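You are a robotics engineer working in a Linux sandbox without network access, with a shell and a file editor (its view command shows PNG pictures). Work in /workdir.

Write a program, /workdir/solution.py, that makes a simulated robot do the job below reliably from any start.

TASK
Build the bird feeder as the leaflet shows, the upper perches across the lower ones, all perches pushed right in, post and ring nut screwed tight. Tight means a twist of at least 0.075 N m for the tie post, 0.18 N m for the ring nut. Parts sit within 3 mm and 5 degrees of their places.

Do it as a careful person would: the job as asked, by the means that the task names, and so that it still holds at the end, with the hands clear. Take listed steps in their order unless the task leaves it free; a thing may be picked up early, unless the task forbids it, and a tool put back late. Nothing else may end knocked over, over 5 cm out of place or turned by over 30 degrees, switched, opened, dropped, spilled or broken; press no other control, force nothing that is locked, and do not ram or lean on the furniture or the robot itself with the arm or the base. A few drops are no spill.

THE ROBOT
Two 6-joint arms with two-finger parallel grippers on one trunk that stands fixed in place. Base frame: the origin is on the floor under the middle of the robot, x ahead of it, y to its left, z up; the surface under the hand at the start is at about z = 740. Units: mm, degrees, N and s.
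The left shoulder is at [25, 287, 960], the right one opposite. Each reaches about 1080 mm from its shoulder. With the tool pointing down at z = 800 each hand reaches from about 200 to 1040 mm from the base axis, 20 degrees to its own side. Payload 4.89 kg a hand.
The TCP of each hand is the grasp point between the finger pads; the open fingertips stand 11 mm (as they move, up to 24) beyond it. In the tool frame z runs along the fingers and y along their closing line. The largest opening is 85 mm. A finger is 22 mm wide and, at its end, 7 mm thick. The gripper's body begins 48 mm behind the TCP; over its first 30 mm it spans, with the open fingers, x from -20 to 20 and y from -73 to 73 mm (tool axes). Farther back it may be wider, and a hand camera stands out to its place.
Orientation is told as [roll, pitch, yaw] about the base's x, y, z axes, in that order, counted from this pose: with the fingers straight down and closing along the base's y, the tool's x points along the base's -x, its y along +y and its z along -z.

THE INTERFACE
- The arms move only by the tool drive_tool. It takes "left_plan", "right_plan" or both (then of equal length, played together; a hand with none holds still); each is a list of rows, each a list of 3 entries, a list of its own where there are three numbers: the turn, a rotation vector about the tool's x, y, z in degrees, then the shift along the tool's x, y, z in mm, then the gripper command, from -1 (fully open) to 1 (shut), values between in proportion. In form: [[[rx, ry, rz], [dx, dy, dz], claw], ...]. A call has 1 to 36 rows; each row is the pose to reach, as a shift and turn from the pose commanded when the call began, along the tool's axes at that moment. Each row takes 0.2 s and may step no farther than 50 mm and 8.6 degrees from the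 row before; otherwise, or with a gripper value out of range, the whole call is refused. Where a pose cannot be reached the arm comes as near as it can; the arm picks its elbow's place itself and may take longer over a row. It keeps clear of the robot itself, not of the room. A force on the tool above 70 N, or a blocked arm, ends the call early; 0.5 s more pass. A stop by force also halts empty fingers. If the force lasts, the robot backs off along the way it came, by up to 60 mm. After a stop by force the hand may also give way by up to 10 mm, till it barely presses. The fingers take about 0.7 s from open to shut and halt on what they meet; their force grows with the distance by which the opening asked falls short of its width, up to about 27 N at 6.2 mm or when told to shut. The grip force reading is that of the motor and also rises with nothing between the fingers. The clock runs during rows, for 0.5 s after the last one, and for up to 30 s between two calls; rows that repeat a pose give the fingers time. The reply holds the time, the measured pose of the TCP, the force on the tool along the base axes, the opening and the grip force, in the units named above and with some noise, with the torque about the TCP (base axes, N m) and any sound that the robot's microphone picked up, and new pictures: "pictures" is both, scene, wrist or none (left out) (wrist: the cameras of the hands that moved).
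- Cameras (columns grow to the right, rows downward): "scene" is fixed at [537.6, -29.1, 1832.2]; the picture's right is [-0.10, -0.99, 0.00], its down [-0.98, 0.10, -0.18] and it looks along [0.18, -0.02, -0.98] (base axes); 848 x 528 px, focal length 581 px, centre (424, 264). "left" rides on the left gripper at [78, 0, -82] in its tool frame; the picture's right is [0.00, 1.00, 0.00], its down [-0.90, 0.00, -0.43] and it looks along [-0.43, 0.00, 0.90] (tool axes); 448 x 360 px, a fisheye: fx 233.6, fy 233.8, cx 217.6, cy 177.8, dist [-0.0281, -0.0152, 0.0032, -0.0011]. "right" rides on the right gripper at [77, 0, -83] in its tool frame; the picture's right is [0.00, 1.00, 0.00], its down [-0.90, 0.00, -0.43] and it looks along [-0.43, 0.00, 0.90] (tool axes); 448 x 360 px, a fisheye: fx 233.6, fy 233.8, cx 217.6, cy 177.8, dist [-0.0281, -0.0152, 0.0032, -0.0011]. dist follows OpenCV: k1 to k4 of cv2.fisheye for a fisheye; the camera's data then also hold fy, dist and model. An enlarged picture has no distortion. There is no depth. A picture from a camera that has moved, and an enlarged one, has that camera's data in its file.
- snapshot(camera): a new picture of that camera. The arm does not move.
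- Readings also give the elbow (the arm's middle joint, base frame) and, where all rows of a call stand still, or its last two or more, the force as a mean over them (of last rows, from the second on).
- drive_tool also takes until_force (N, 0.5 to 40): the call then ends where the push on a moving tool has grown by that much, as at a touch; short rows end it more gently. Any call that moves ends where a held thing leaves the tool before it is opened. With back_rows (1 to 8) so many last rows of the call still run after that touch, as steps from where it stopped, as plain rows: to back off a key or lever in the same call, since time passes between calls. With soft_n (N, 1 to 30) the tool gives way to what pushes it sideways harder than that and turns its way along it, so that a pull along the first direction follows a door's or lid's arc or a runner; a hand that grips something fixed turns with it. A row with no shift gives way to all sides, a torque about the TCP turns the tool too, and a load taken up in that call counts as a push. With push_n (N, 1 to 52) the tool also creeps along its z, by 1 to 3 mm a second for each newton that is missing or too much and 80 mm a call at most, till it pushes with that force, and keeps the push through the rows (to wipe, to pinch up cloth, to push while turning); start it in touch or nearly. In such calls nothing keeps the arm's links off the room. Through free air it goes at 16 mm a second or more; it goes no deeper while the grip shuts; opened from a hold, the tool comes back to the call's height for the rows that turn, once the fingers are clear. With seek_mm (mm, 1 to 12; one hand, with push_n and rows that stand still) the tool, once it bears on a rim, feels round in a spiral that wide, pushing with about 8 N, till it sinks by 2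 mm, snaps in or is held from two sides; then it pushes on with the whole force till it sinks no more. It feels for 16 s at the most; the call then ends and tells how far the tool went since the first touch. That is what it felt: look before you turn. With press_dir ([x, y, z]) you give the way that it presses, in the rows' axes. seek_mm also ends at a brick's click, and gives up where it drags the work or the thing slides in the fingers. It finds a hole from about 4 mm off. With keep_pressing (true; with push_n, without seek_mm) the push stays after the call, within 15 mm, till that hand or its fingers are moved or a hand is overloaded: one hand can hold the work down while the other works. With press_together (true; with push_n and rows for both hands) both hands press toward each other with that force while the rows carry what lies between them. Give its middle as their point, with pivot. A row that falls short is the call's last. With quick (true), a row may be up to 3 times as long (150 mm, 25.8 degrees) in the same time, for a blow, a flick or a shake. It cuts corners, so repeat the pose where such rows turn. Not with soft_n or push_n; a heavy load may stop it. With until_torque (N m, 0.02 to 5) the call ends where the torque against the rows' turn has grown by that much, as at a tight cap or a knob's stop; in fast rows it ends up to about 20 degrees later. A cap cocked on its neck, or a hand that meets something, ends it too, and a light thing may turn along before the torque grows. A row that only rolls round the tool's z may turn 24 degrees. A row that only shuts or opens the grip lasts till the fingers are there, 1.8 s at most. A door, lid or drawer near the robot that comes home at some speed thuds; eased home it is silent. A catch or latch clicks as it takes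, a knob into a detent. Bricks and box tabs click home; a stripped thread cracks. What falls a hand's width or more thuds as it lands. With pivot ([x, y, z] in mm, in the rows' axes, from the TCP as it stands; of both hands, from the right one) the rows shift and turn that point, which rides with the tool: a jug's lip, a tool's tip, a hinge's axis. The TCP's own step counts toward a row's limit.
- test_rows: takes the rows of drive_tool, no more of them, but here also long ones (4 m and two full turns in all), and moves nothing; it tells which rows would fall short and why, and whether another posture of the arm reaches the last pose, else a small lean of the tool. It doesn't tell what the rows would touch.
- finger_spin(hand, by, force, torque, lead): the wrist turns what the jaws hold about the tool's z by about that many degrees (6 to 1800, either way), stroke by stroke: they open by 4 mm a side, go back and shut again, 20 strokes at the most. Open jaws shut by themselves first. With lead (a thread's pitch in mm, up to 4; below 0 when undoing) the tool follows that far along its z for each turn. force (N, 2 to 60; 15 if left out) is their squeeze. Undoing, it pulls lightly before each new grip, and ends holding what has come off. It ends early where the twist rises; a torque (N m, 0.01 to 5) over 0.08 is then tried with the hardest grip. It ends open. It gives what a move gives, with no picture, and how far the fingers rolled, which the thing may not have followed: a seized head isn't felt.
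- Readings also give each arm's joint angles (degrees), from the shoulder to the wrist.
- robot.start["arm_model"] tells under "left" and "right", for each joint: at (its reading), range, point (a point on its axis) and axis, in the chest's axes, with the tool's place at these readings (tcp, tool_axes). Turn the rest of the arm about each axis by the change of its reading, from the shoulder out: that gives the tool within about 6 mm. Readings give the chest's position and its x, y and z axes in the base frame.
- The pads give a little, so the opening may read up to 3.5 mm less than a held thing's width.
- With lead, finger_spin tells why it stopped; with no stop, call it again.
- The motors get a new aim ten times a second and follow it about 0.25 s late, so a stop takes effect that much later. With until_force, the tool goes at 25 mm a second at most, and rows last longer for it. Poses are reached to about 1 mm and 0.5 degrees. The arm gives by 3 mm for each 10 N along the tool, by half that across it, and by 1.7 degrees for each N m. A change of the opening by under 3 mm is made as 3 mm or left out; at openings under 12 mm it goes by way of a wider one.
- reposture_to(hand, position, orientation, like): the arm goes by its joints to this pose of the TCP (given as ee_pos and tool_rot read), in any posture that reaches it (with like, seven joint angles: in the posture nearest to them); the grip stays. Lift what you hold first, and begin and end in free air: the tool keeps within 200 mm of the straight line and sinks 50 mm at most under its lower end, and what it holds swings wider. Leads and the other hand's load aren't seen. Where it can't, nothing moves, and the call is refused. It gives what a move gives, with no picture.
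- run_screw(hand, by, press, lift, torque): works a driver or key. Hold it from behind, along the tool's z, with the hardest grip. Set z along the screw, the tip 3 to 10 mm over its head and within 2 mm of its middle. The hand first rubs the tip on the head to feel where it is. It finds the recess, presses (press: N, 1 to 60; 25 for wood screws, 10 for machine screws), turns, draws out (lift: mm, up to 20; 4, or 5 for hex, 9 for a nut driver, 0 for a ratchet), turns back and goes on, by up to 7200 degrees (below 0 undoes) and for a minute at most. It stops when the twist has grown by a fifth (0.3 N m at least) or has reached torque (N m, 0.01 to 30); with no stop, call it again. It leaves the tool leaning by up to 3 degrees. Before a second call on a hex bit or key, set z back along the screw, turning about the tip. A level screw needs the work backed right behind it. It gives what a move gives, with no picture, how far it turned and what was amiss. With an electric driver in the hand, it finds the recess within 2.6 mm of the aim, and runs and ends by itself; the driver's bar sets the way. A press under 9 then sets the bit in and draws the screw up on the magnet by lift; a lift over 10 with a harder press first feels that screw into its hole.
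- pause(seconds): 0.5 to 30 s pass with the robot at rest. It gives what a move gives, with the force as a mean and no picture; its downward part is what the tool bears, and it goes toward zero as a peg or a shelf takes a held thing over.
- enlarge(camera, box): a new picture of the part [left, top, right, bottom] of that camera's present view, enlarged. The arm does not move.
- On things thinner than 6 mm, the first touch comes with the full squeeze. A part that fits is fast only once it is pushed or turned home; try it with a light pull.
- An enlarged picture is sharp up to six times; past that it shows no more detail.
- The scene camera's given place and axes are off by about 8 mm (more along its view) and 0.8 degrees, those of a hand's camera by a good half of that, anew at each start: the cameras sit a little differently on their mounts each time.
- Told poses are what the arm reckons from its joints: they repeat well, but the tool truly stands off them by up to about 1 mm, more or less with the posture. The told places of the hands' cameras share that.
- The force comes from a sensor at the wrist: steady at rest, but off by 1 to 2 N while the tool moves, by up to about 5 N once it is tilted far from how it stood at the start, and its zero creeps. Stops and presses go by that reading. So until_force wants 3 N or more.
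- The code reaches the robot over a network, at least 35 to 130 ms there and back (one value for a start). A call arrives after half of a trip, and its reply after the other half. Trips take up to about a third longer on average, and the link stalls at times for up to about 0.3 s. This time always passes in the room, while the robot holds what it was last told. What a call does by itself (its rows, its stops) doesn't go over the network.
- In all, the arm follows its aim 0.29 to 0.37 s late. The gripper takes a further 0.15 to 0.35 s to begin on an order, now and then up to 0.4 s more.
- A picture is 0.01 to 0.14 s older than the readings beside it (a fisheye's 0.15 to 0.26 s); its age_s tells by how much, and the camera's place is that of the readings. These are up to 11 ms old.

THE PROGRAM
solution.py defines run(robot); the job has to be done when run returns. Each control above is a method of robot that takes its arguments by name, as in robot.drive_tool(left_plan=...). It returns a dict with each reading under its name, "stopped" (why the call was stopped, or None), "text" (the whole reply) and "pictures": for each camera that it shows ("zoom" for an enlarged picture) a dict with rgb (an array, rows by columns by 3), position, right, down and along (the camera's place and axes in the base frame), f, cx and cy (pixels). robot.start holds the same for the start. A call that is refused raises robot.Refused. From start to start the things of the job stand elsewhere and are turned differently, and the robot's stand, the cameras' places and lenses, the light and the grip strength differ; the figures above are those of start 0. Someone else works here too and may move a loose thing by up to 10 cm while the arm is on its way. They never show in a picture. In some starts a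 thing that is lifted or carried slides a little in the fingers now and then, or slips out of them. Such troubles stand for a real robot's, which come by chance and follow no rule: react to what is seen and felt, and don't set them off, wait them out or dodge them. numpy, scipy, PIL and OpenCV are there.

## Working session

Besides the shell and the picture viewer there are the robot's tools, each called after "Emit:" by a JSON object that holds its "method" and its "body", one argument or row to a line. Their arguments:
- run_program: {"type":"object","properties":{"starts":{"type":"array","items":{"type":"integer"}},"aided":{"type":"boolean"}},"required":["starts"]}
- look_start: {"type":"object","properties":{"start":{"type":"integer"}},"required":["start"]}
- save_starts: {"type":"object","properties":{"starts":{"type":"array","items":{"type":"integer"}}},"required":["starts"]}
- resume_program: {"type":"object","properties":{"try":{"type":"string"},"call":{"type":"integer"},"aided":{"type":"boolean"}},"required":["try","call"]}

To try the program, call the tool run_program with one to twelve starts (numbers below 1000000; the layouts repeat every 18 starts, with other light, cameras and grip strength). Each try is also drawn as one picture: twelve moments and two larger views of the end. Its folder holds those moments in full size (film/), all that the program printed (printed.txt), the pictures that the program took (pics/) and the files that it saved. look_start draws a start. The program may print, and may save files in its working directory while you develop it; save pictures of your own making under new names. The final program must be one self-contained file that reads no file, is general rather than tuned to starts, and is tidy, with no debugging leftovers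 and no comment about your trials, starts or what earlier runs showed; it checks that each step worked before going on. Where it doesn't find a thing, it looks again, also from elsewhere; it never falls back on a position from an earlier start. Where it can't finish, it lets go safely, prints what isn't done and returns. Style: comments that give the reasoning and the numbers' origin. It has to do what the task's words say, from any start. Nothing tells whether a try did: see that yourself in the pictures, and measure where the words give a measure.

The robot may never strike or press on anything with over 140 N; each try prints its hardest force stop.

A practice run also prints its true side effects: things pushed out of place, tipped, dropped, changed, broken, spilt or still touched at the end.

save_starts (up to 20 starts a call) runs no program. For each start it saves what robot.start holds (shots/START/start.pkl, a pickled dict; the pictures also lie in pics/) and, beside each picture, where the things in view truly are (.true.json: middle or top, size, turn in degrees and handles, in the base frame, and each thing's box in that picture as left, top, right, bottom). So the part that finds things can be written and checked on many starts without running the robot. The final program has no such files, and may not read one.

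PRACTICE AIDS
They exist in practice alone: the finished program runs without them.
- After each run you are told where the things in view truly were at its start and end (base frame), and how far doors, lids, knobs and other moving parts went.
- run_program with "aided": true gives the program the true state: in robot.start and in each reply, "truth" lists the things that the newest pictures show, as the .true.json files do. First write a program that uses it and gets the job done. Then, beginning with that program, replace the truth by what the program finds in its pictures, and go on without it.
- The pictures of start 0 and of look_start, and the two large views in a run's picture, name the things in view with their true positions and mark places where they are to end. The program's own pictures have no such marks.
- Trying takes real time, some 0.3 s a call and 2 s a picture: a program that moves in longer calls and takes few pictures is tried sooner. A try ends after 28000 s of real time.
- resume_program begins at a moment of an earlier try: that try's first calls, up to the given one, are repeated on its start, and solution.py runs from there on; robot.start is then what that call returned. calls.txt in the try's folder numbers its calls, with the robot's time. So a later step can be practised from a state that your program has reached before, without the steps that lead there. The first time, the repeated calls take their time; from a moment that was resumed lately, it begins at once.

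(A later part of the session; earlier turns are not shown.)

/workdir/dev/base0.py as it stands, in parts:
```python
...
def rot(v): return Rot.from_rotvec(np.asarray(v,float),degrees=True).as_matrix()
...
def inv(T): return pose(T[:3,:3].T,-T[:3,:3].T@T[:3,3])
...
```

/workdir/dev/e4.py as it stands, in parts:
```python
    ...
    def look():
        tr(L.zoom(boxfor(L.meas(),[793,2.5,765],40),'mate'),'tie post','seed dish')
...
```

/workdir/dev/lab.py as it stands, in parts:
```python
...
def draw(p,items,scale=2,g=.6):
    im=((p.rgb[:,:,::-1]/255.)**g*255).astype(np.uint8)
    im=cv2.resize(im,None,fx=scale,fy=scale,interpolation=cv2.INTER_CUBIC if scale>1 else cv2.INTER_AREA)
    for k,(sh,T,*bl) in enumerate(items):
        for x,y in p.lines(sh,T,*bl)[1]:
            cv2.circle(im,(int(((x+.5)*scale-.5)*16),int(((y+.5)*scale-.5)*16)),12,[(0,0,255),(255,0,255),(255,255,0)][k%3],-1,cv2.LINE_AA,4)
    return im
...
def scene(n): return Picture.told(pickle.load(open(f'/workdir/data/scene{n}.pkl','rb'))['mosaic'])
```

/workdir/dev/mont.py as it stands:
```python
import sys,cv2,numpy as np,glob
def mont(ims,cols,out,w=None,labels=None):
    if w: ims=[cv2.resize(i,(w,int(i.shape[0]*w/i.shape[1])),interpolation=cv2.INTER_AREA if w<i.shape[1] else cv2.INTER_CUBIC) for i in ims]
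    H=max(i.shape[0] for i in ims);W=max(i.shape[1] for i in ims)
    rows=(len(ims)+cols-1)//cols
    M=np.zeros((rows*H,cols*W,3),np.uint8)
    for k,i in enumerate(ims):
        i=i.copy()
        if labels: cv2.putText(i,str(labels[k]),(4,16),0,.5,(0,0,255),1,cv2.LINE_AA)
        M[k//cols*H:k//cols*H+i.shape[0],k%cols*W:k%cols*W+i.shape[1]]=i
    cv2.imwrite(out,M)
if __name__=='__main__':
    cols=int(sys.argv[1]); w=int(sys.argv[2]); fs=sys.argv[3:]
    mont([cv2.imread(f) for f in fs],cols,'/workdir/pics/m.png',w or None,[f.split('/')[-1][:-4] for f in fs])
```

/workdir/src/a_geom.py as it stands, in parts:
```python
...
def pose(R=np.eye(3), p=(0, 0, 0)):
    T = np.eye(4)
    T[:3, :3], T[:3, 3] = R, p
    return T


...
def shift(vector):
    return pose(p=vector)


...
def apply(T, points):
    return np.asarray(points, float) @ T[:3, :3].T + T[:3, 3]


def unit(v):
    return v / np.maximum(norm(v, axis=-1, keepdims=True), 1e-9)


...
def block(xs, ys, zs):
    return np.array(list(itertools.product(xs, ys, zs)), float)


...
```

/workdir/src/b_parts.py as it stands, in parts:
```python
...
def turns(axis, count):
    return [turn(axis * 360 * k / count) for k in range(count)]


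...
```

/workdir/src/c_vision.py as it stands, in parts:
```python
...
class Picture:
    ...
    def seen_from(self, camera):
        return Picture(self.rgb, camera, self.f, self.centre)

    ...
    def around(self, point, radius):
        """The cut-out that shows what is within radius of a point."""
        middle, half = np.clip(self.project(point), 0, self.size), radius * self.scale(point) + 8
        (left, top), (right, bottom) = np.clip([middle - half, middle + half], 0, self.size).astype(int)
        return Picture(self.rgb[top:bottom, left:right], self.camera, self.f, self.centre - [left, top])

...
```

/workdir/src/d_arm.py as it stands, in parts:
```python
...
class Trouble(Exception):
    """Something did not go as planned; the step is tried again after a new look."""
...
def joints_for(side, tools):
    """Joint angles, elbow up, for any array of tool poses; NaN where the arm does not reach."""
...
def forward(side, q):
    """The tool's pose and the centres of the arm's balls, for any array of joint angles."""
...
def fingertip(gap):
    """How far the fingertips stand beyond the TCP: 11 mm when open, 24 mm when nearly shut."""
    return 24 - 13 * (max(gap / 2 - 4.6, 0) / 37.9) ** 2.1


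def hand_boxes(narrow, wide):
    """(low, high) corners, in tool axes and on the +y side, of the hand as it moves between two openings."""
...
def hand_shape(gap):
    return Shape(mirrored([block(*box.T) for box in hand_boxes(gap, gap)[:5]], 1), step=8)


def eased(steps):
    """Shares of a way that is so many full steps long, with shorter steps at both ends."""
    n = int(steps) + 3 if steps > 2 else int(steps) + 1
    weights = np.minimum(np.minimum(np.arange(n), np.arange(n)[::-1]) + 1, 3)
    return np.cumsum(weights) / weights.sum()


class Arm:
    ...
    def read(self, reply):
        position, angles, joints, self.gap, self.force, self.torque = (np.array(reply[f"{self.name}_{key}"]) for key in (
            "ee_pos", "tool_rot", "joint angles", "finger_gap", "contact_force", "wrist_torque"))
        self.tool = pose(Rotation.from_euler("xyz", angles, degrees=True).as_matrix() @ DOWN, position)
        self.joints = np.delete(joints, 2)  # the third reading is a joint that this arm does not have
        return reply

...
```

View /workdir/pics/m.png

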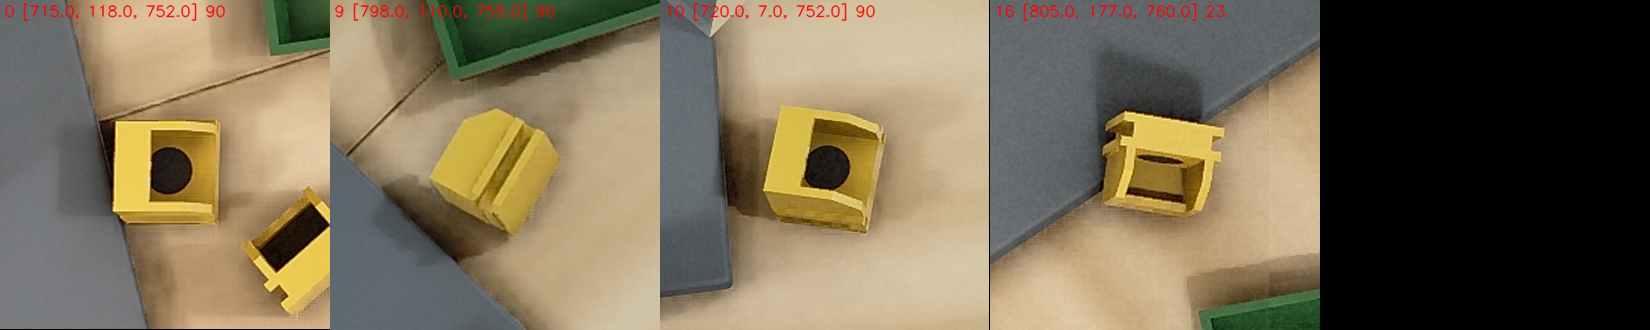

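```bash
cd /workdir; cat > src/e_plan.py <<'E'
# ------------------------------------------------------------------ planning

STANDOFF = 65  # this far ahead of the TCP a part is in the middle of the hand camera's picture
OPEN = 11  # the jaws open this much wider than what they take: 5 mm a side, several times the error of a look
TRANSIT = 835  # above the tallest loose part but the post, in case something lies where it was not seen


class Thing:
    """A part and where it is. home is its place in the dish's axes, once it is built in."""

    def __init__(self, kind, at):
        self.kind, self.pose, self.home = kind, at, None

    @property
    def middle(self):
        return apply(self.pose, self.kind.shape.middle)

    @property
    def lowest(self):
        return apply(self.pose, self.kind.shape.corners)[:, 2].min()

    @property
    def cloud(self):
        return apply(self.pose, self.kind.shape.skin)


def box_distance(points, boxes):
    """For each point, how far it is outside the nearest box (a little less near corners)."""
    points, low, high = np.ascontiguousarray(points.T), boxes[:, 0, :, None], boxes[:, 1, :, None]
    return np.maximum(low - points, points - high).max(1).min(0)


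def hand_distance(points, tool, boxes):
    points = apply(inv(tool), points)
    points[:, 1] = np.abs(points[:, 1])
    return box_distance(points, boxes)


def swept(boxes):
    """The boxes as they come in along the tool's z from the standoff."""
    return boxes - np.array([Z * STANDOFF, Z * 0])


def box_corners(boxes):
    corners = np.vstack([block(*box.T) for box in boxes])
    return np.vstack([corners, corners * [1, -1, 1]])


def arm_cloud(side, tool, gap):
    """Points all over an arm and its hand, for the other one to keep clear of."""
    points = [apply(tool, hand_shape(round(gap)).skin), apply(tool, block((37, 62, 87, 111), (-21, 0, 21), (-125, -97, -69)))]
    q = joints_for(side, tool)
    if not np.isnan(q[0]):
        points.append((forward(side, q)[1][:, None] + BALL * unit(block(*[(-3, -1, 1, 3)] * 3))).reshape(-1, 3))
    return np.vstack(points)


class Room:
    """What an arm has to keep clear of: clouds of points, the table top, and the wall at the table's left end."""

    def __init__(self, clouds, wall):
        self.points, self.wall = np.vstack(clouds), wall
        self.tree = cKDTree(self.points)
        cells, cell_of = np.unique(np.round(self.points / 20), axis=0, return_inverse=True)
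        self.cells, self.cell_of = cells * 20, cell_of.ravel()

    def _nearest(self, distance, enough):
        # No point is more than 18 mm from the middle of its cell, so most cells need no closer look.
        return distance(self.points[(distance(self.cells) < enough + 18)[self.cell_of]]).min(initial=enough)

    def hand_slack(self, tool, boxes, enough):
        return self._nearest(lambda points: hand_distance(points, tool, boxes), enough)

    def load_slack(self, shape, at, enough):
        box = np.array([[shape.corners.min(0), shape.corners.max(0)]])
        return self._nearest(lambda points: box_distance(apply(inv(at), points), box), enough)

    def arm_slack(self, balls, enough):
        apart = self.tree.query(balls, distance_upper_bound=BALL + enough)[0].min()
        return min(apart, balls[:, 2].min() - TRAY, self.wall - balls[:, 1].max(), BALL + enough) - BALL


@lru_cache(None)
def grasps_of(kind):
    """Ways to hold a kind of part: the tool's poses in the part's axes, the widths, and how poor each hold is."""
    shape, found = kind.shape, []
    step = float(np.clip(shape.radius / 8, 2, 6))
    offsets = list(itertools.product(np.arange(-4, 5) * step, np.arange(-30, 16, step)))
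    for closing, width, best in kind.pinches:
        u, tip = np.roll(closing, 1), fingertip(width)
        face = best + block(np.arange(-35, 36.0), np.arange(-35, 36.0), (0,)) @ np.array([u, np.cross(closing, u), closing])
        face = face[np.maximum(*(shape.distance(face + closing * s * (width / 2 - .45)) for s in (-1, 1))) < 0]
        shut = hand_boxes(width + .8, width + .8)
        # Nothing of the part may come within 1.5 mm of the pads' rims, nor within 3 mm of the rest of the hand.
        shut[0] += [[-1.5, 0, -1.5], [1.5, 0, 1.5]]
        boxes = np.vstack([shut[:1], (np.vstack([shut[2:], swept(hand_boxes(width + OPEN, width + OPEN))]) + [[-3], [3]])])
        for degrees, roll in itertools.product(range(0, 360, 15), (1, -1)):
            along = rot(closing * degrees) @ u
            frame = pose(np.c_[np.cross(closing * roll, along), closing * roll, along], best)
            touch, choices = apply(inv(frame), face)[:, ::2], []
            for offset in offsets:
                on = touch - offset
                on = on[(np.abs(on[:, 0]) < 10) & (on[:, 1] < tip - 1) & (on[:, 1] > tip - 34)]
                if len(on) > min(.25 * len(face), 120):
                    x, z = on.mean(0)
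                    # Good: a wide patch, near the best place, on the middle of the pad's front half.
                    choices.append((7 / np.sqrt(on.var(0).sum()) + 6 / np.sqrt(len(on)) + norm([x, z] + np.array(offset)) / 14
                                    + abs(x) / 8 + max(tip - z - 15, 0) / 8 + max(6 - tip + z, 0) / 2, offset))
            depths = set()
            for cost, (x, z) in sorted(choices):
                tool = frame @ shift([x, 0, z])
                key = (z, np.sign(x) if abs(x) > step else 0)
                if key not in depths and cost < min(choices)[0] + 2 and hand_distance(shape.skin, tool, boxes).min() > 0:
                    depths.add(key)
                    found.append((tool, width, cost))
    return tuple(np.array(column) for column in zip(*found))


class Site:
    """A place where a hand is to hold a part.

    poses: the part's poses to choose from. way: motions that the held part goes through, the first being none.
    floor: how low a finger may go. extra(tools): a further cost, if any.
    """

    def __init__(self, poses, way, room, floor=TRAY, extra=None):
        self.poses, self.way, self.room, self.floor, self.extra = np.array(poses), np.array(way), room, floor, extra

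    def path(self, tools):
        return np.concatenate([(tools @ shift(-Z * STANDOFF))[..., None, :, :], self.way @ tools[..., None, :, :]], -3)

    def strain(self, side, tools, widths):
        """The part of the cost that can be had for all tool poses at once: reach, joint limits, height above the floor."""
        cost = np.full(tools.shape[:2], np.inf)
        for width in np.unique(widths):
            pick = (tools[..., 2, 2] < -.2) & (widths == width)[:, None]
            T = tools[pick]
            q = joints_for(side, self.path(T))
            heights = T[:, 2, :3] @ box_corners(hand_boxes(width, width + OPEN)).T + T[:, 2, 3:]
            low = heights.min(1, initial=np.inf)
            c = (np.maximum(1 - np.minimum(q - LOWEST, HIGHEST - q) / 18, 0) ** 2).sum(2).max(1, initial=0) * 2
            c += np.maximum(TRAY + 2.5 - low, 0) / 2 + (1 + T[:, 2, 2]) ** 2 * 2 + np.abs(q[:, 1, 5]) / 600
            c += self.extra(T) if self.extra else 0
            smooth = np.abs(np.diff(q, axis=1)).max((1, 2), initial=0) < 100
            cost[pick] = np.where(smooth & (low > self.floor + 1), c, np.inf)
        return cost

    def crowding(self, side, tool, width):
        """The rest of the cost: it rises as hand or arm come within 8 mm of anything, and 1 mm is the least."""
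        path = self.path(tool)
        empty, holding = swept(hand_boxes(width, width + OPEN)), hand_boxes(width, width)
        # The palm and the camera are known less well than the fingers, and move more when the tool turns.
        empty[3:] += [[-3], [3]]
        holding[3:] += [[-3], [3]]
        slack = self.room.arm_slack(forward(side, joints_for(side, path))[1].reshape(-1, 3), 30) / 3
        for k, T in enumerate(path[1:]):
            if slack > 1:
                slack = min(slack, self.room.hand_slack(T, holding if k else empty, 8))
        return (8 - min(slack, 8)) ** 2 / 12 if slack > 1 else np.inf


def choose(side, grasps, sites, limit=np.inf):
    """The grasp that suits all the sites best: (cost, width, tool pose at each site, number of the pose taken there).

    None if there is none under the limit. Clearances are slow to reckon, so only the front runner's are.
    """
    holds, widths, poor = grasps
    tools = [site.poses[None] @ holds[:, None] for site in sites]
    costs = [site.strain(side, T, widths) for site, T in zip(sites, tools)]
    done = [np.zeros(cost.shape, bool) for cost in costs]
    total = poor + sum(cost.min(1) for cost in costs)
    for _ in range(8000):
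        g = total.argmin()
        if not total[g] < limit:
            break
        taken = [int(cost[g].argmin()) for cost in costs]
        open_ = [s for s, v in enumerate(taken) if not done[s][g, v]]
        if not open_:
            return float(total[g]), float(widths[g]), [T[g, v] for T, v in zip(tools, taken)], taken
        s, v = open_[0], taken[open_[0]]
        done[s][g, v] = True
        costs[s][g, v] += sites[s].crowding(side, tools[s][g, v], widths[g])
        total[g] = poor[g] + sum(cost[g].min() for cost in costs)
    return None


def route(arm, target, room, front):
    """Poses from where an arm is to a target, by straight runs in joint space between a few trial postures.

    The way keeps 25 mm from everything and stays above TRANSIT, except close to its ends. What the hand
    carries stays over the table (behind x = front), where it can be picked up again if it slips.
    """
    side, ends = arm.side, np.array([arm.tool, target])
    q_ends = joints_for(side, ends)
    if np.isnan(q_ends[0, 0]):
        q_ends[0] = arm.joints
    if np.isnan(q_ends[1, 0]):
        raise Trouble(f"the {arm.name} arm does not reach where it should go")
    boxes = hand_boxes(arm.gap, arm.gap)
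    corners = box_corners(boxes)
    if arm.load:
        corners = np.vstack([corners, apply(arm.hold, arm.load.kind.shape.corners)])

    def slack(tool, balls):
        points = apply(tool, corners)
        least = min(room.hand_slack(tool, boxes, 25), room.arm_slack(balls, 25), room.wall - points[:, 1].max())
        if arm.load:
            least = min(least, room.load_slack(arm.load.kind.shape, tool @ arm.hold, 25))
        return np.array([least - 25, points[:, 2].min() - TRANSIT, tool[0, 3] - front - 20 if arm.load else 0])

    short = [np.minimum(slack(T, balls), 0) - 2 for T, balls in zip(*forward(side, q_ends))]

    def is_free(q):
        tool, balls = forward(side, q)
        allowed = [np.minimum(s + np.array([.2, .5, .2]) * norm(tool[:3, 3] - T[:3, 3]), 0) for s, T in zip(short, ends)]
        return (slack(tool, balls) >= np.minimum(*allowed)).all()

    def length(a, b):
        """In rows: joint speeds that keep the tool under 40 mm and 7 degrees a row."""
        return np.sqrt((((b - a) / [2.5, 3, 4, 7, 7, 7]) ** 2).sum(-1))

    def run(a, b, steps):
        return a + (b - a) * steps[:, None]

    random = np.random.default_rng(0)
    vias = [shift(Z * up - unit(np.r_[T[:2, 3] - PAN[:2] * [1, side], 0]) * back) @ T
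            for T in ends for up in (0, 50, 110, 190, 280) for back in (0, 70, 150) if up or back]
    nodes = np.vstack([q_ends, joints_for(side, np.array(vias))])
    nodes = nodes[~np.isnan(nodes[:, 0])]
    checked = {}
    for extra in (0, 40, 120):
        a, b = nodes[random.integers(len(nodes), size=(2, extra))]
        blends = np.clip(a + (b - a) * random.random((extra, 6)) + random.normal(0, [4, 6, 8, 15, 15, 15], (extra, 6)), LOWEST, HIGHEST)
        nodes = np.vstack([nodes] + [q for q in blends if is_free(q)])
        graph = length(nodes[:, None], nodes) + 1
        while True:
            for (i, j), free in checked.items():
                if not free:
                    graph[i, j] = graph[j, i] = np.inf
            distance, before = dijkstra(graph, indices=1, return_predecessors=True)
            if np.isinf(distance[0]):
                break
            chain = [0]
            while chain[-1] != 1:
                chain.append(int(before[chain[-1]]))
            for i, j in zip(chain, chain[1:]):
                if (i, j) not in checked:
                    steps = np.linspace(0, 1, int(2.5 * graph[i, j]) + 2)[1:]
                    checked[i, j] = all(is_free(q) for q in random.permutation(run(nodes[i], nodes[j], steps)))
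                if not checked[i, j]:
                    break
            else:
                return rows_along(side, nodes[chain], ends)
    raise Trouble(f"there is no free way for the {arm.name} arm")


def rows_along(side, postures, ends):
    """Tool poses, a row apart, along straight runs between postures; they slow down at each corner."""
    poses = []
    for a, b in zip(postures, postures[1:]):
        fine = forward(side, np.linspace(a, b, 30))[0]
        steps = np.abs([norm(six(inv(A) @ B).reshape(2, 3), axis=1) for A, B in zip(fine, fine[1:])]) / [40, 7]
        poses += list(forward(side, a + (b - a) * eased(steps.max() * 29)[:, None])[0])
    return poses[:-1] + [ends[1]]
E
cd dev; cat > t2.py <<'E'
from lab import *
for k in KINDS:
    t=time.time(); g=grasps_of(k); print(k.name,len(g[0]),np.percentile(g[2],[0,10,50,100]),len(k.shape.skin),round(time.time()-t,1))
    i=g[2].argmin(); print(g[0][i][:3].T.round(1).tolist())
E
OMP_NUM_THREADS=1 python3 t2.py
```

```text
dish 84 [1.44 1.6  2.35 3.29] 3226 0.6
[[-1.0, 0.0, -0.0], [0.0, 1.0, 0.0], [0.0, 0.0, -1.0], [-0.0, 0.0, 30.0]]Traceback (most recent call last):
  File "/workdir/dev/t2.py", line 3, in <module>
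    t=time.time(); g=grasps_of(k); print(k.name,len(g[0]),np.percentile(g[2],[0,10,50,100]),len(k.shape.skin),round(time.time()-t,1))
                                                    ~^^^
IndexError: tuple index out of range
```

```bash
cd /workdir; python3 - <<'E'
import re
p='src/e_plan.py'; s=open(p).read()
s=s.replace("""        face = face[np.maximum(*(shape.distance(face + closing * s * (width / 2 - .45)) for s in (-1, 1))) < 0]
""","""        for side, depth in itertools.product((-1, 1), (-.45, .45)):
            face = face[shape.distance(face + closing * side * (width / 2 + depth)) * depth > 0]
""")
open(p,'w').write(s)
E
cd dev; OMP_NUM_THREADS=1 python3 t2.py
```

```text
dish 84 [1.44 1.6  2.35 3.29] 3226 0.5
[[-1.0, 0.0, -0.0], [0.0, 1.0, 0.0], [0.0, 0.0, -1.0], [-0.0, 0.0, 30.0]]
roof 2 [3.23 3.23 3.23 3.23] 1728 0.1
[[-1.0, 0.0, -0.0], [0.0, 1.0, 0.0], [0.0, 0.0, -1.0], [-0.0, 0.0, 49.0]]
collar 834 [1.45 2.28 2.73 4.05] 4688 1.5
[[-1.0, 0.0, -0.0], [0.0, 1.0, 0.0], [0.0, 0.0, -1.0], [-0.0, 0.0, 42.9]]
port 100 [1.62 2.08 2.91 3.32] 1101 0.6
[[-0.0, 0.0, 1.0], [0.0, 1.0, 0.0], [-1.0, 0.0, -0.0], [23.2, 0.0, 0.0]]
ring nut 1030 [2.41 2.83 3.68 4.82] 484 0.3
[[-1.0, 0.0, -0.0], [0.0, 1.0, 0.0], [0.0, 0.0, -1.0], [-0.0, 0.0, 21.7]]
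perch 490 [1.47 2.06 2.8  3.94] 386 0.2
[[-0.7, 0.0, 0.7], [0.0, 1.0, 0.0], [-0.7, 0.0, -0.7], [16.9, 0.0, 7.9]]
washer 1828 [3.58 3.64 4.26 5.63] 254 0.3
[[1.0, 0.0, 0.0], [0.0, 1.0, 0.0], [0.0, 0.0, 1.0], [0.0, 0.0, -13.0]]
post 242 [1.58 1.85 2.71 3.83] 606 0.2
[[0.5, 0.0, -0.9], [0.0, 1.0, 0.0], [0.9, 0.0, 0.5], [-10.4, 0.0, 114.0]]
tube 468 [1.14 1.99 2.41 3.2 ] 2620 0.7
[[-1.0, 0.0, -0.0], [0.0, 1.0, 0.0], [0.0, 0.0, -1.0], [-0.0, 0.0, 24.3]]
```

```bash
cd /workdir; python3 - <<'E'
p='src/e_plan.py'; s=open(p).read()
a=s.index("    step = float(np.clip(shape.radius / 8"); b=s.index("    for closing, width, best in kind.pinches")
s=s[:a]+s[b:]
s=s.replace("""        shut = hand_boxes(width + .8, width + .8)
        # Nothing of the part may come within 1.5 mm of the pads' rims, nor within 3 mm of the rest of the hand.
        shut[0] += [[-1.5, 0, -1.5], [1.5, 0, 1.5]]
        boxes = np.vstack([shut[:1], (np.vstack([shut[2:], swept(hand_boxes(width + OPEN, width + OPEN))]) + [[-3], [3]])])
""","""        step = float(np.clip(np.sqrt(len(face)) / 8, 2, 6))
        offsets = list(itertools.product(np.arange(-4, 5) * step, np.arange(-30, 16, step)))
        # Nothing else of the part may come within 1.5 mm of the hand, on the way in or when it has shut.
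        boxes = np.vstack([hand_boxes(width + 4, width + 4), swept(hand_boxes(width + OPEN, width + OPEN))]) + [[-1.5], [1.5]]
""")
open(p,'w').write(s)
E
cd dev; cat > t2.py <<'E'
from lab import *
for k in KINDS:
    t=time.time(); g=grasps_of(k); print(k.name,len(g[0]),np.percentile(g[2],[0,10,50,100]),len(k.shape.skin),round(time.time()-t,1))
    a=np.round(np.degrees(np.arctan2(-g[0][:,0,2]-g[0][:,1,2],-g[0][:,2,2])))
    print('   ',' '.join(f'{x:.0f}:{(a==x).sum()}/{g[2][a==x].min():.1f}' for x in np.unique(a)))
E
OMP_NUM_THREADS=1 python3 t2.py
```

```text
dish 198 [1.36 1.63 2.28 3.24] 3226 0.9
    -75:6/2.8 -60:24/1.6 -45:22/1.6 -30:18/1.6 -15:20/1.4 -0:18/1.4 15:20/1.4 30:18/1.6 45:22/1.6 60:24/1.6 75:6/2.8
roof 40 [3.23 3.73 4.37 4.66] 1728 1.1
    -75:6/4.4 -60:2/4.5 -45:2/4.4 -30:2/4.7 -15:4/4.4 -0:8/3.2 15:4/4.4 30:2/4.3 60:4/4.2 75:6/4.4
collar 2070 [1.31 1.92 2.52 4.1 ] 4688 1.1
    -180:88/1.3 -165:84/1.3 -150:82/1.3 -135:76/1.3 -120:84/1.3 -105:96/1.3 -90:98/1.3 -75:90/1.3 -60:84/1.3 -45:80/1.3 -30:84/1.3 -15:92/1.3 -0:82/1.3 15:92/1.3 30:84/1.3 45:80/1.3 60:84/1.3 75:90/1.3 90:98/1.3 105:96/1.3 120:84/1.3 135:76/1.3 150:82/1.3 165:84/1.3
port 162 [1.62 2.22 2.81 3.39] 1101 0.8
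    -180:22/2.2 -165:14/2.6 -15:16/2.5 -0:18/2.1 15:18/2.6 30:6/2.9 60:4/3.2 75:10/2.3 90:16/1.6 105:10/2.2 120:2/3.3 135:2/3.1 150:6/2.9 165:18/2.4
ring nut 1876 [2.41 2.83 3.53 4.79] 484 0.4
    -180:86/2.8 -165:86/2.8 -150:82/2.8 -135:78/2.8 -120:76/2.8 -105:76/2.8 -90:76/2.8 -75:76/2.8 -60:76/2.8 -45:78/2.8 -30:76/2.6 -15:76/2.4 -0:78/2.4 15:76/2.4 30:76/2.6 45:78/2.8 60:76/2.8 75:76/2.8 90:76/2.8 105:76/2.8 120:76/2.8 135:78/2.8 150:82/2.8 165:86/2.8
perch 2144 [1.47 1.92 2.49 3.97] 386 0.4
    -180:80/2.1 -165:80/1.9 -150:80/1.8 -135:80/1.5 -120:96/1.6 -105:90/1.7 -90:90/1.7 -75:90/1.7 -60:96/1.6 -45:80/1.5 -30:80/1.8 -15:80/1.9 -0:80/2.1 15:80/1.9 30:80/1.8 45:80/1.5 60:100/1.6 75:118/1.7 90:126/1.7 105:118/1.7 120:100/1.6 135:80/1.5 150:80/1.8 165:80/1.9
washer 1848 [3.58 3.64 4.32 5.63] 254 0.4
    -180:76/3.6 -165:76/3.6 -150:76/3.6 -135:76/3.6 -120:76/3.6 -105:78/3.6 -90:78/3.6 -75:78/3.6 -60:78/3.6 -45:78/3.6 -30:78/3.6 -15:78/3.6 -0:72/3.6 15:78/3.6 30:78/3.6 45:78/3.6 60:78/3.6 75:78/3.6 90:78/3.6 105:78/3.6 120:76/3.6 135:76/3.6 150:76/3.6 165:76/3.6
post 990 [1.33 1.76 2.26 3.73] 606 0.5
    -150:34/1.4 -135:39/1.3 -120:64/1.6 -105:70/1.7 -90:68/1.9 -75:70/1.7 -60:68/1.6 -45:46/1.3 -30:36/1.4 30:36/1.4 45:46/1.3 60:68/1.6 75:70/1.7 90:68/1.9 105:70/1.7 120:64/1.6 135:39/1.3 150:34/1.4
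tube 1082 [1.21 1.62 2.24 3.2 ] 2620 0.5
    -180:48/1.2 -165:44/1.2 -150:44/1.3 -135:44/1.2 -120:46/1.2 -105:46/1.2 -90:46/1.2 -75:46/1.2 -60:46/1.2 -45:44/1.2 -30:46/1.2 -15:44/1.2 -0:42/1.2 15:44/1.2 30:46/1.2 45:44/1.2 60:46/1.2 75:46/1.2 90:46/1.2 105:46/1.2 120:46/1.2 135:44/1.2 150:44/1.3 165:44/1.2
```

```bash
cd /workdir; sed -i 's/min(.25 \* len(face), 120)/min(.15 * len(face), 100)/' src/e_plan.py; cd dev; cat > t3.py <<'E'
from lab import *
out=pickle.load(open('../data/poses.pkl','rb'))
ims=[];lab=[]
for n in range(18):
    cam,things=out[n]; S=scene(n).seen_from(cam)
    P=[T for nm,T in things if nm=='perch']; c=np.mean([T[:3,3] for T in P],0)+[-35,-120,-5]
    p=S.around(c,85); im=draw(p,[],260/p.size.max()); ims.append(im)
mont(ims,6,'../pics/m.png',None,list(range(18)))
E
python3 t3.py
```

```text
(no output)
```

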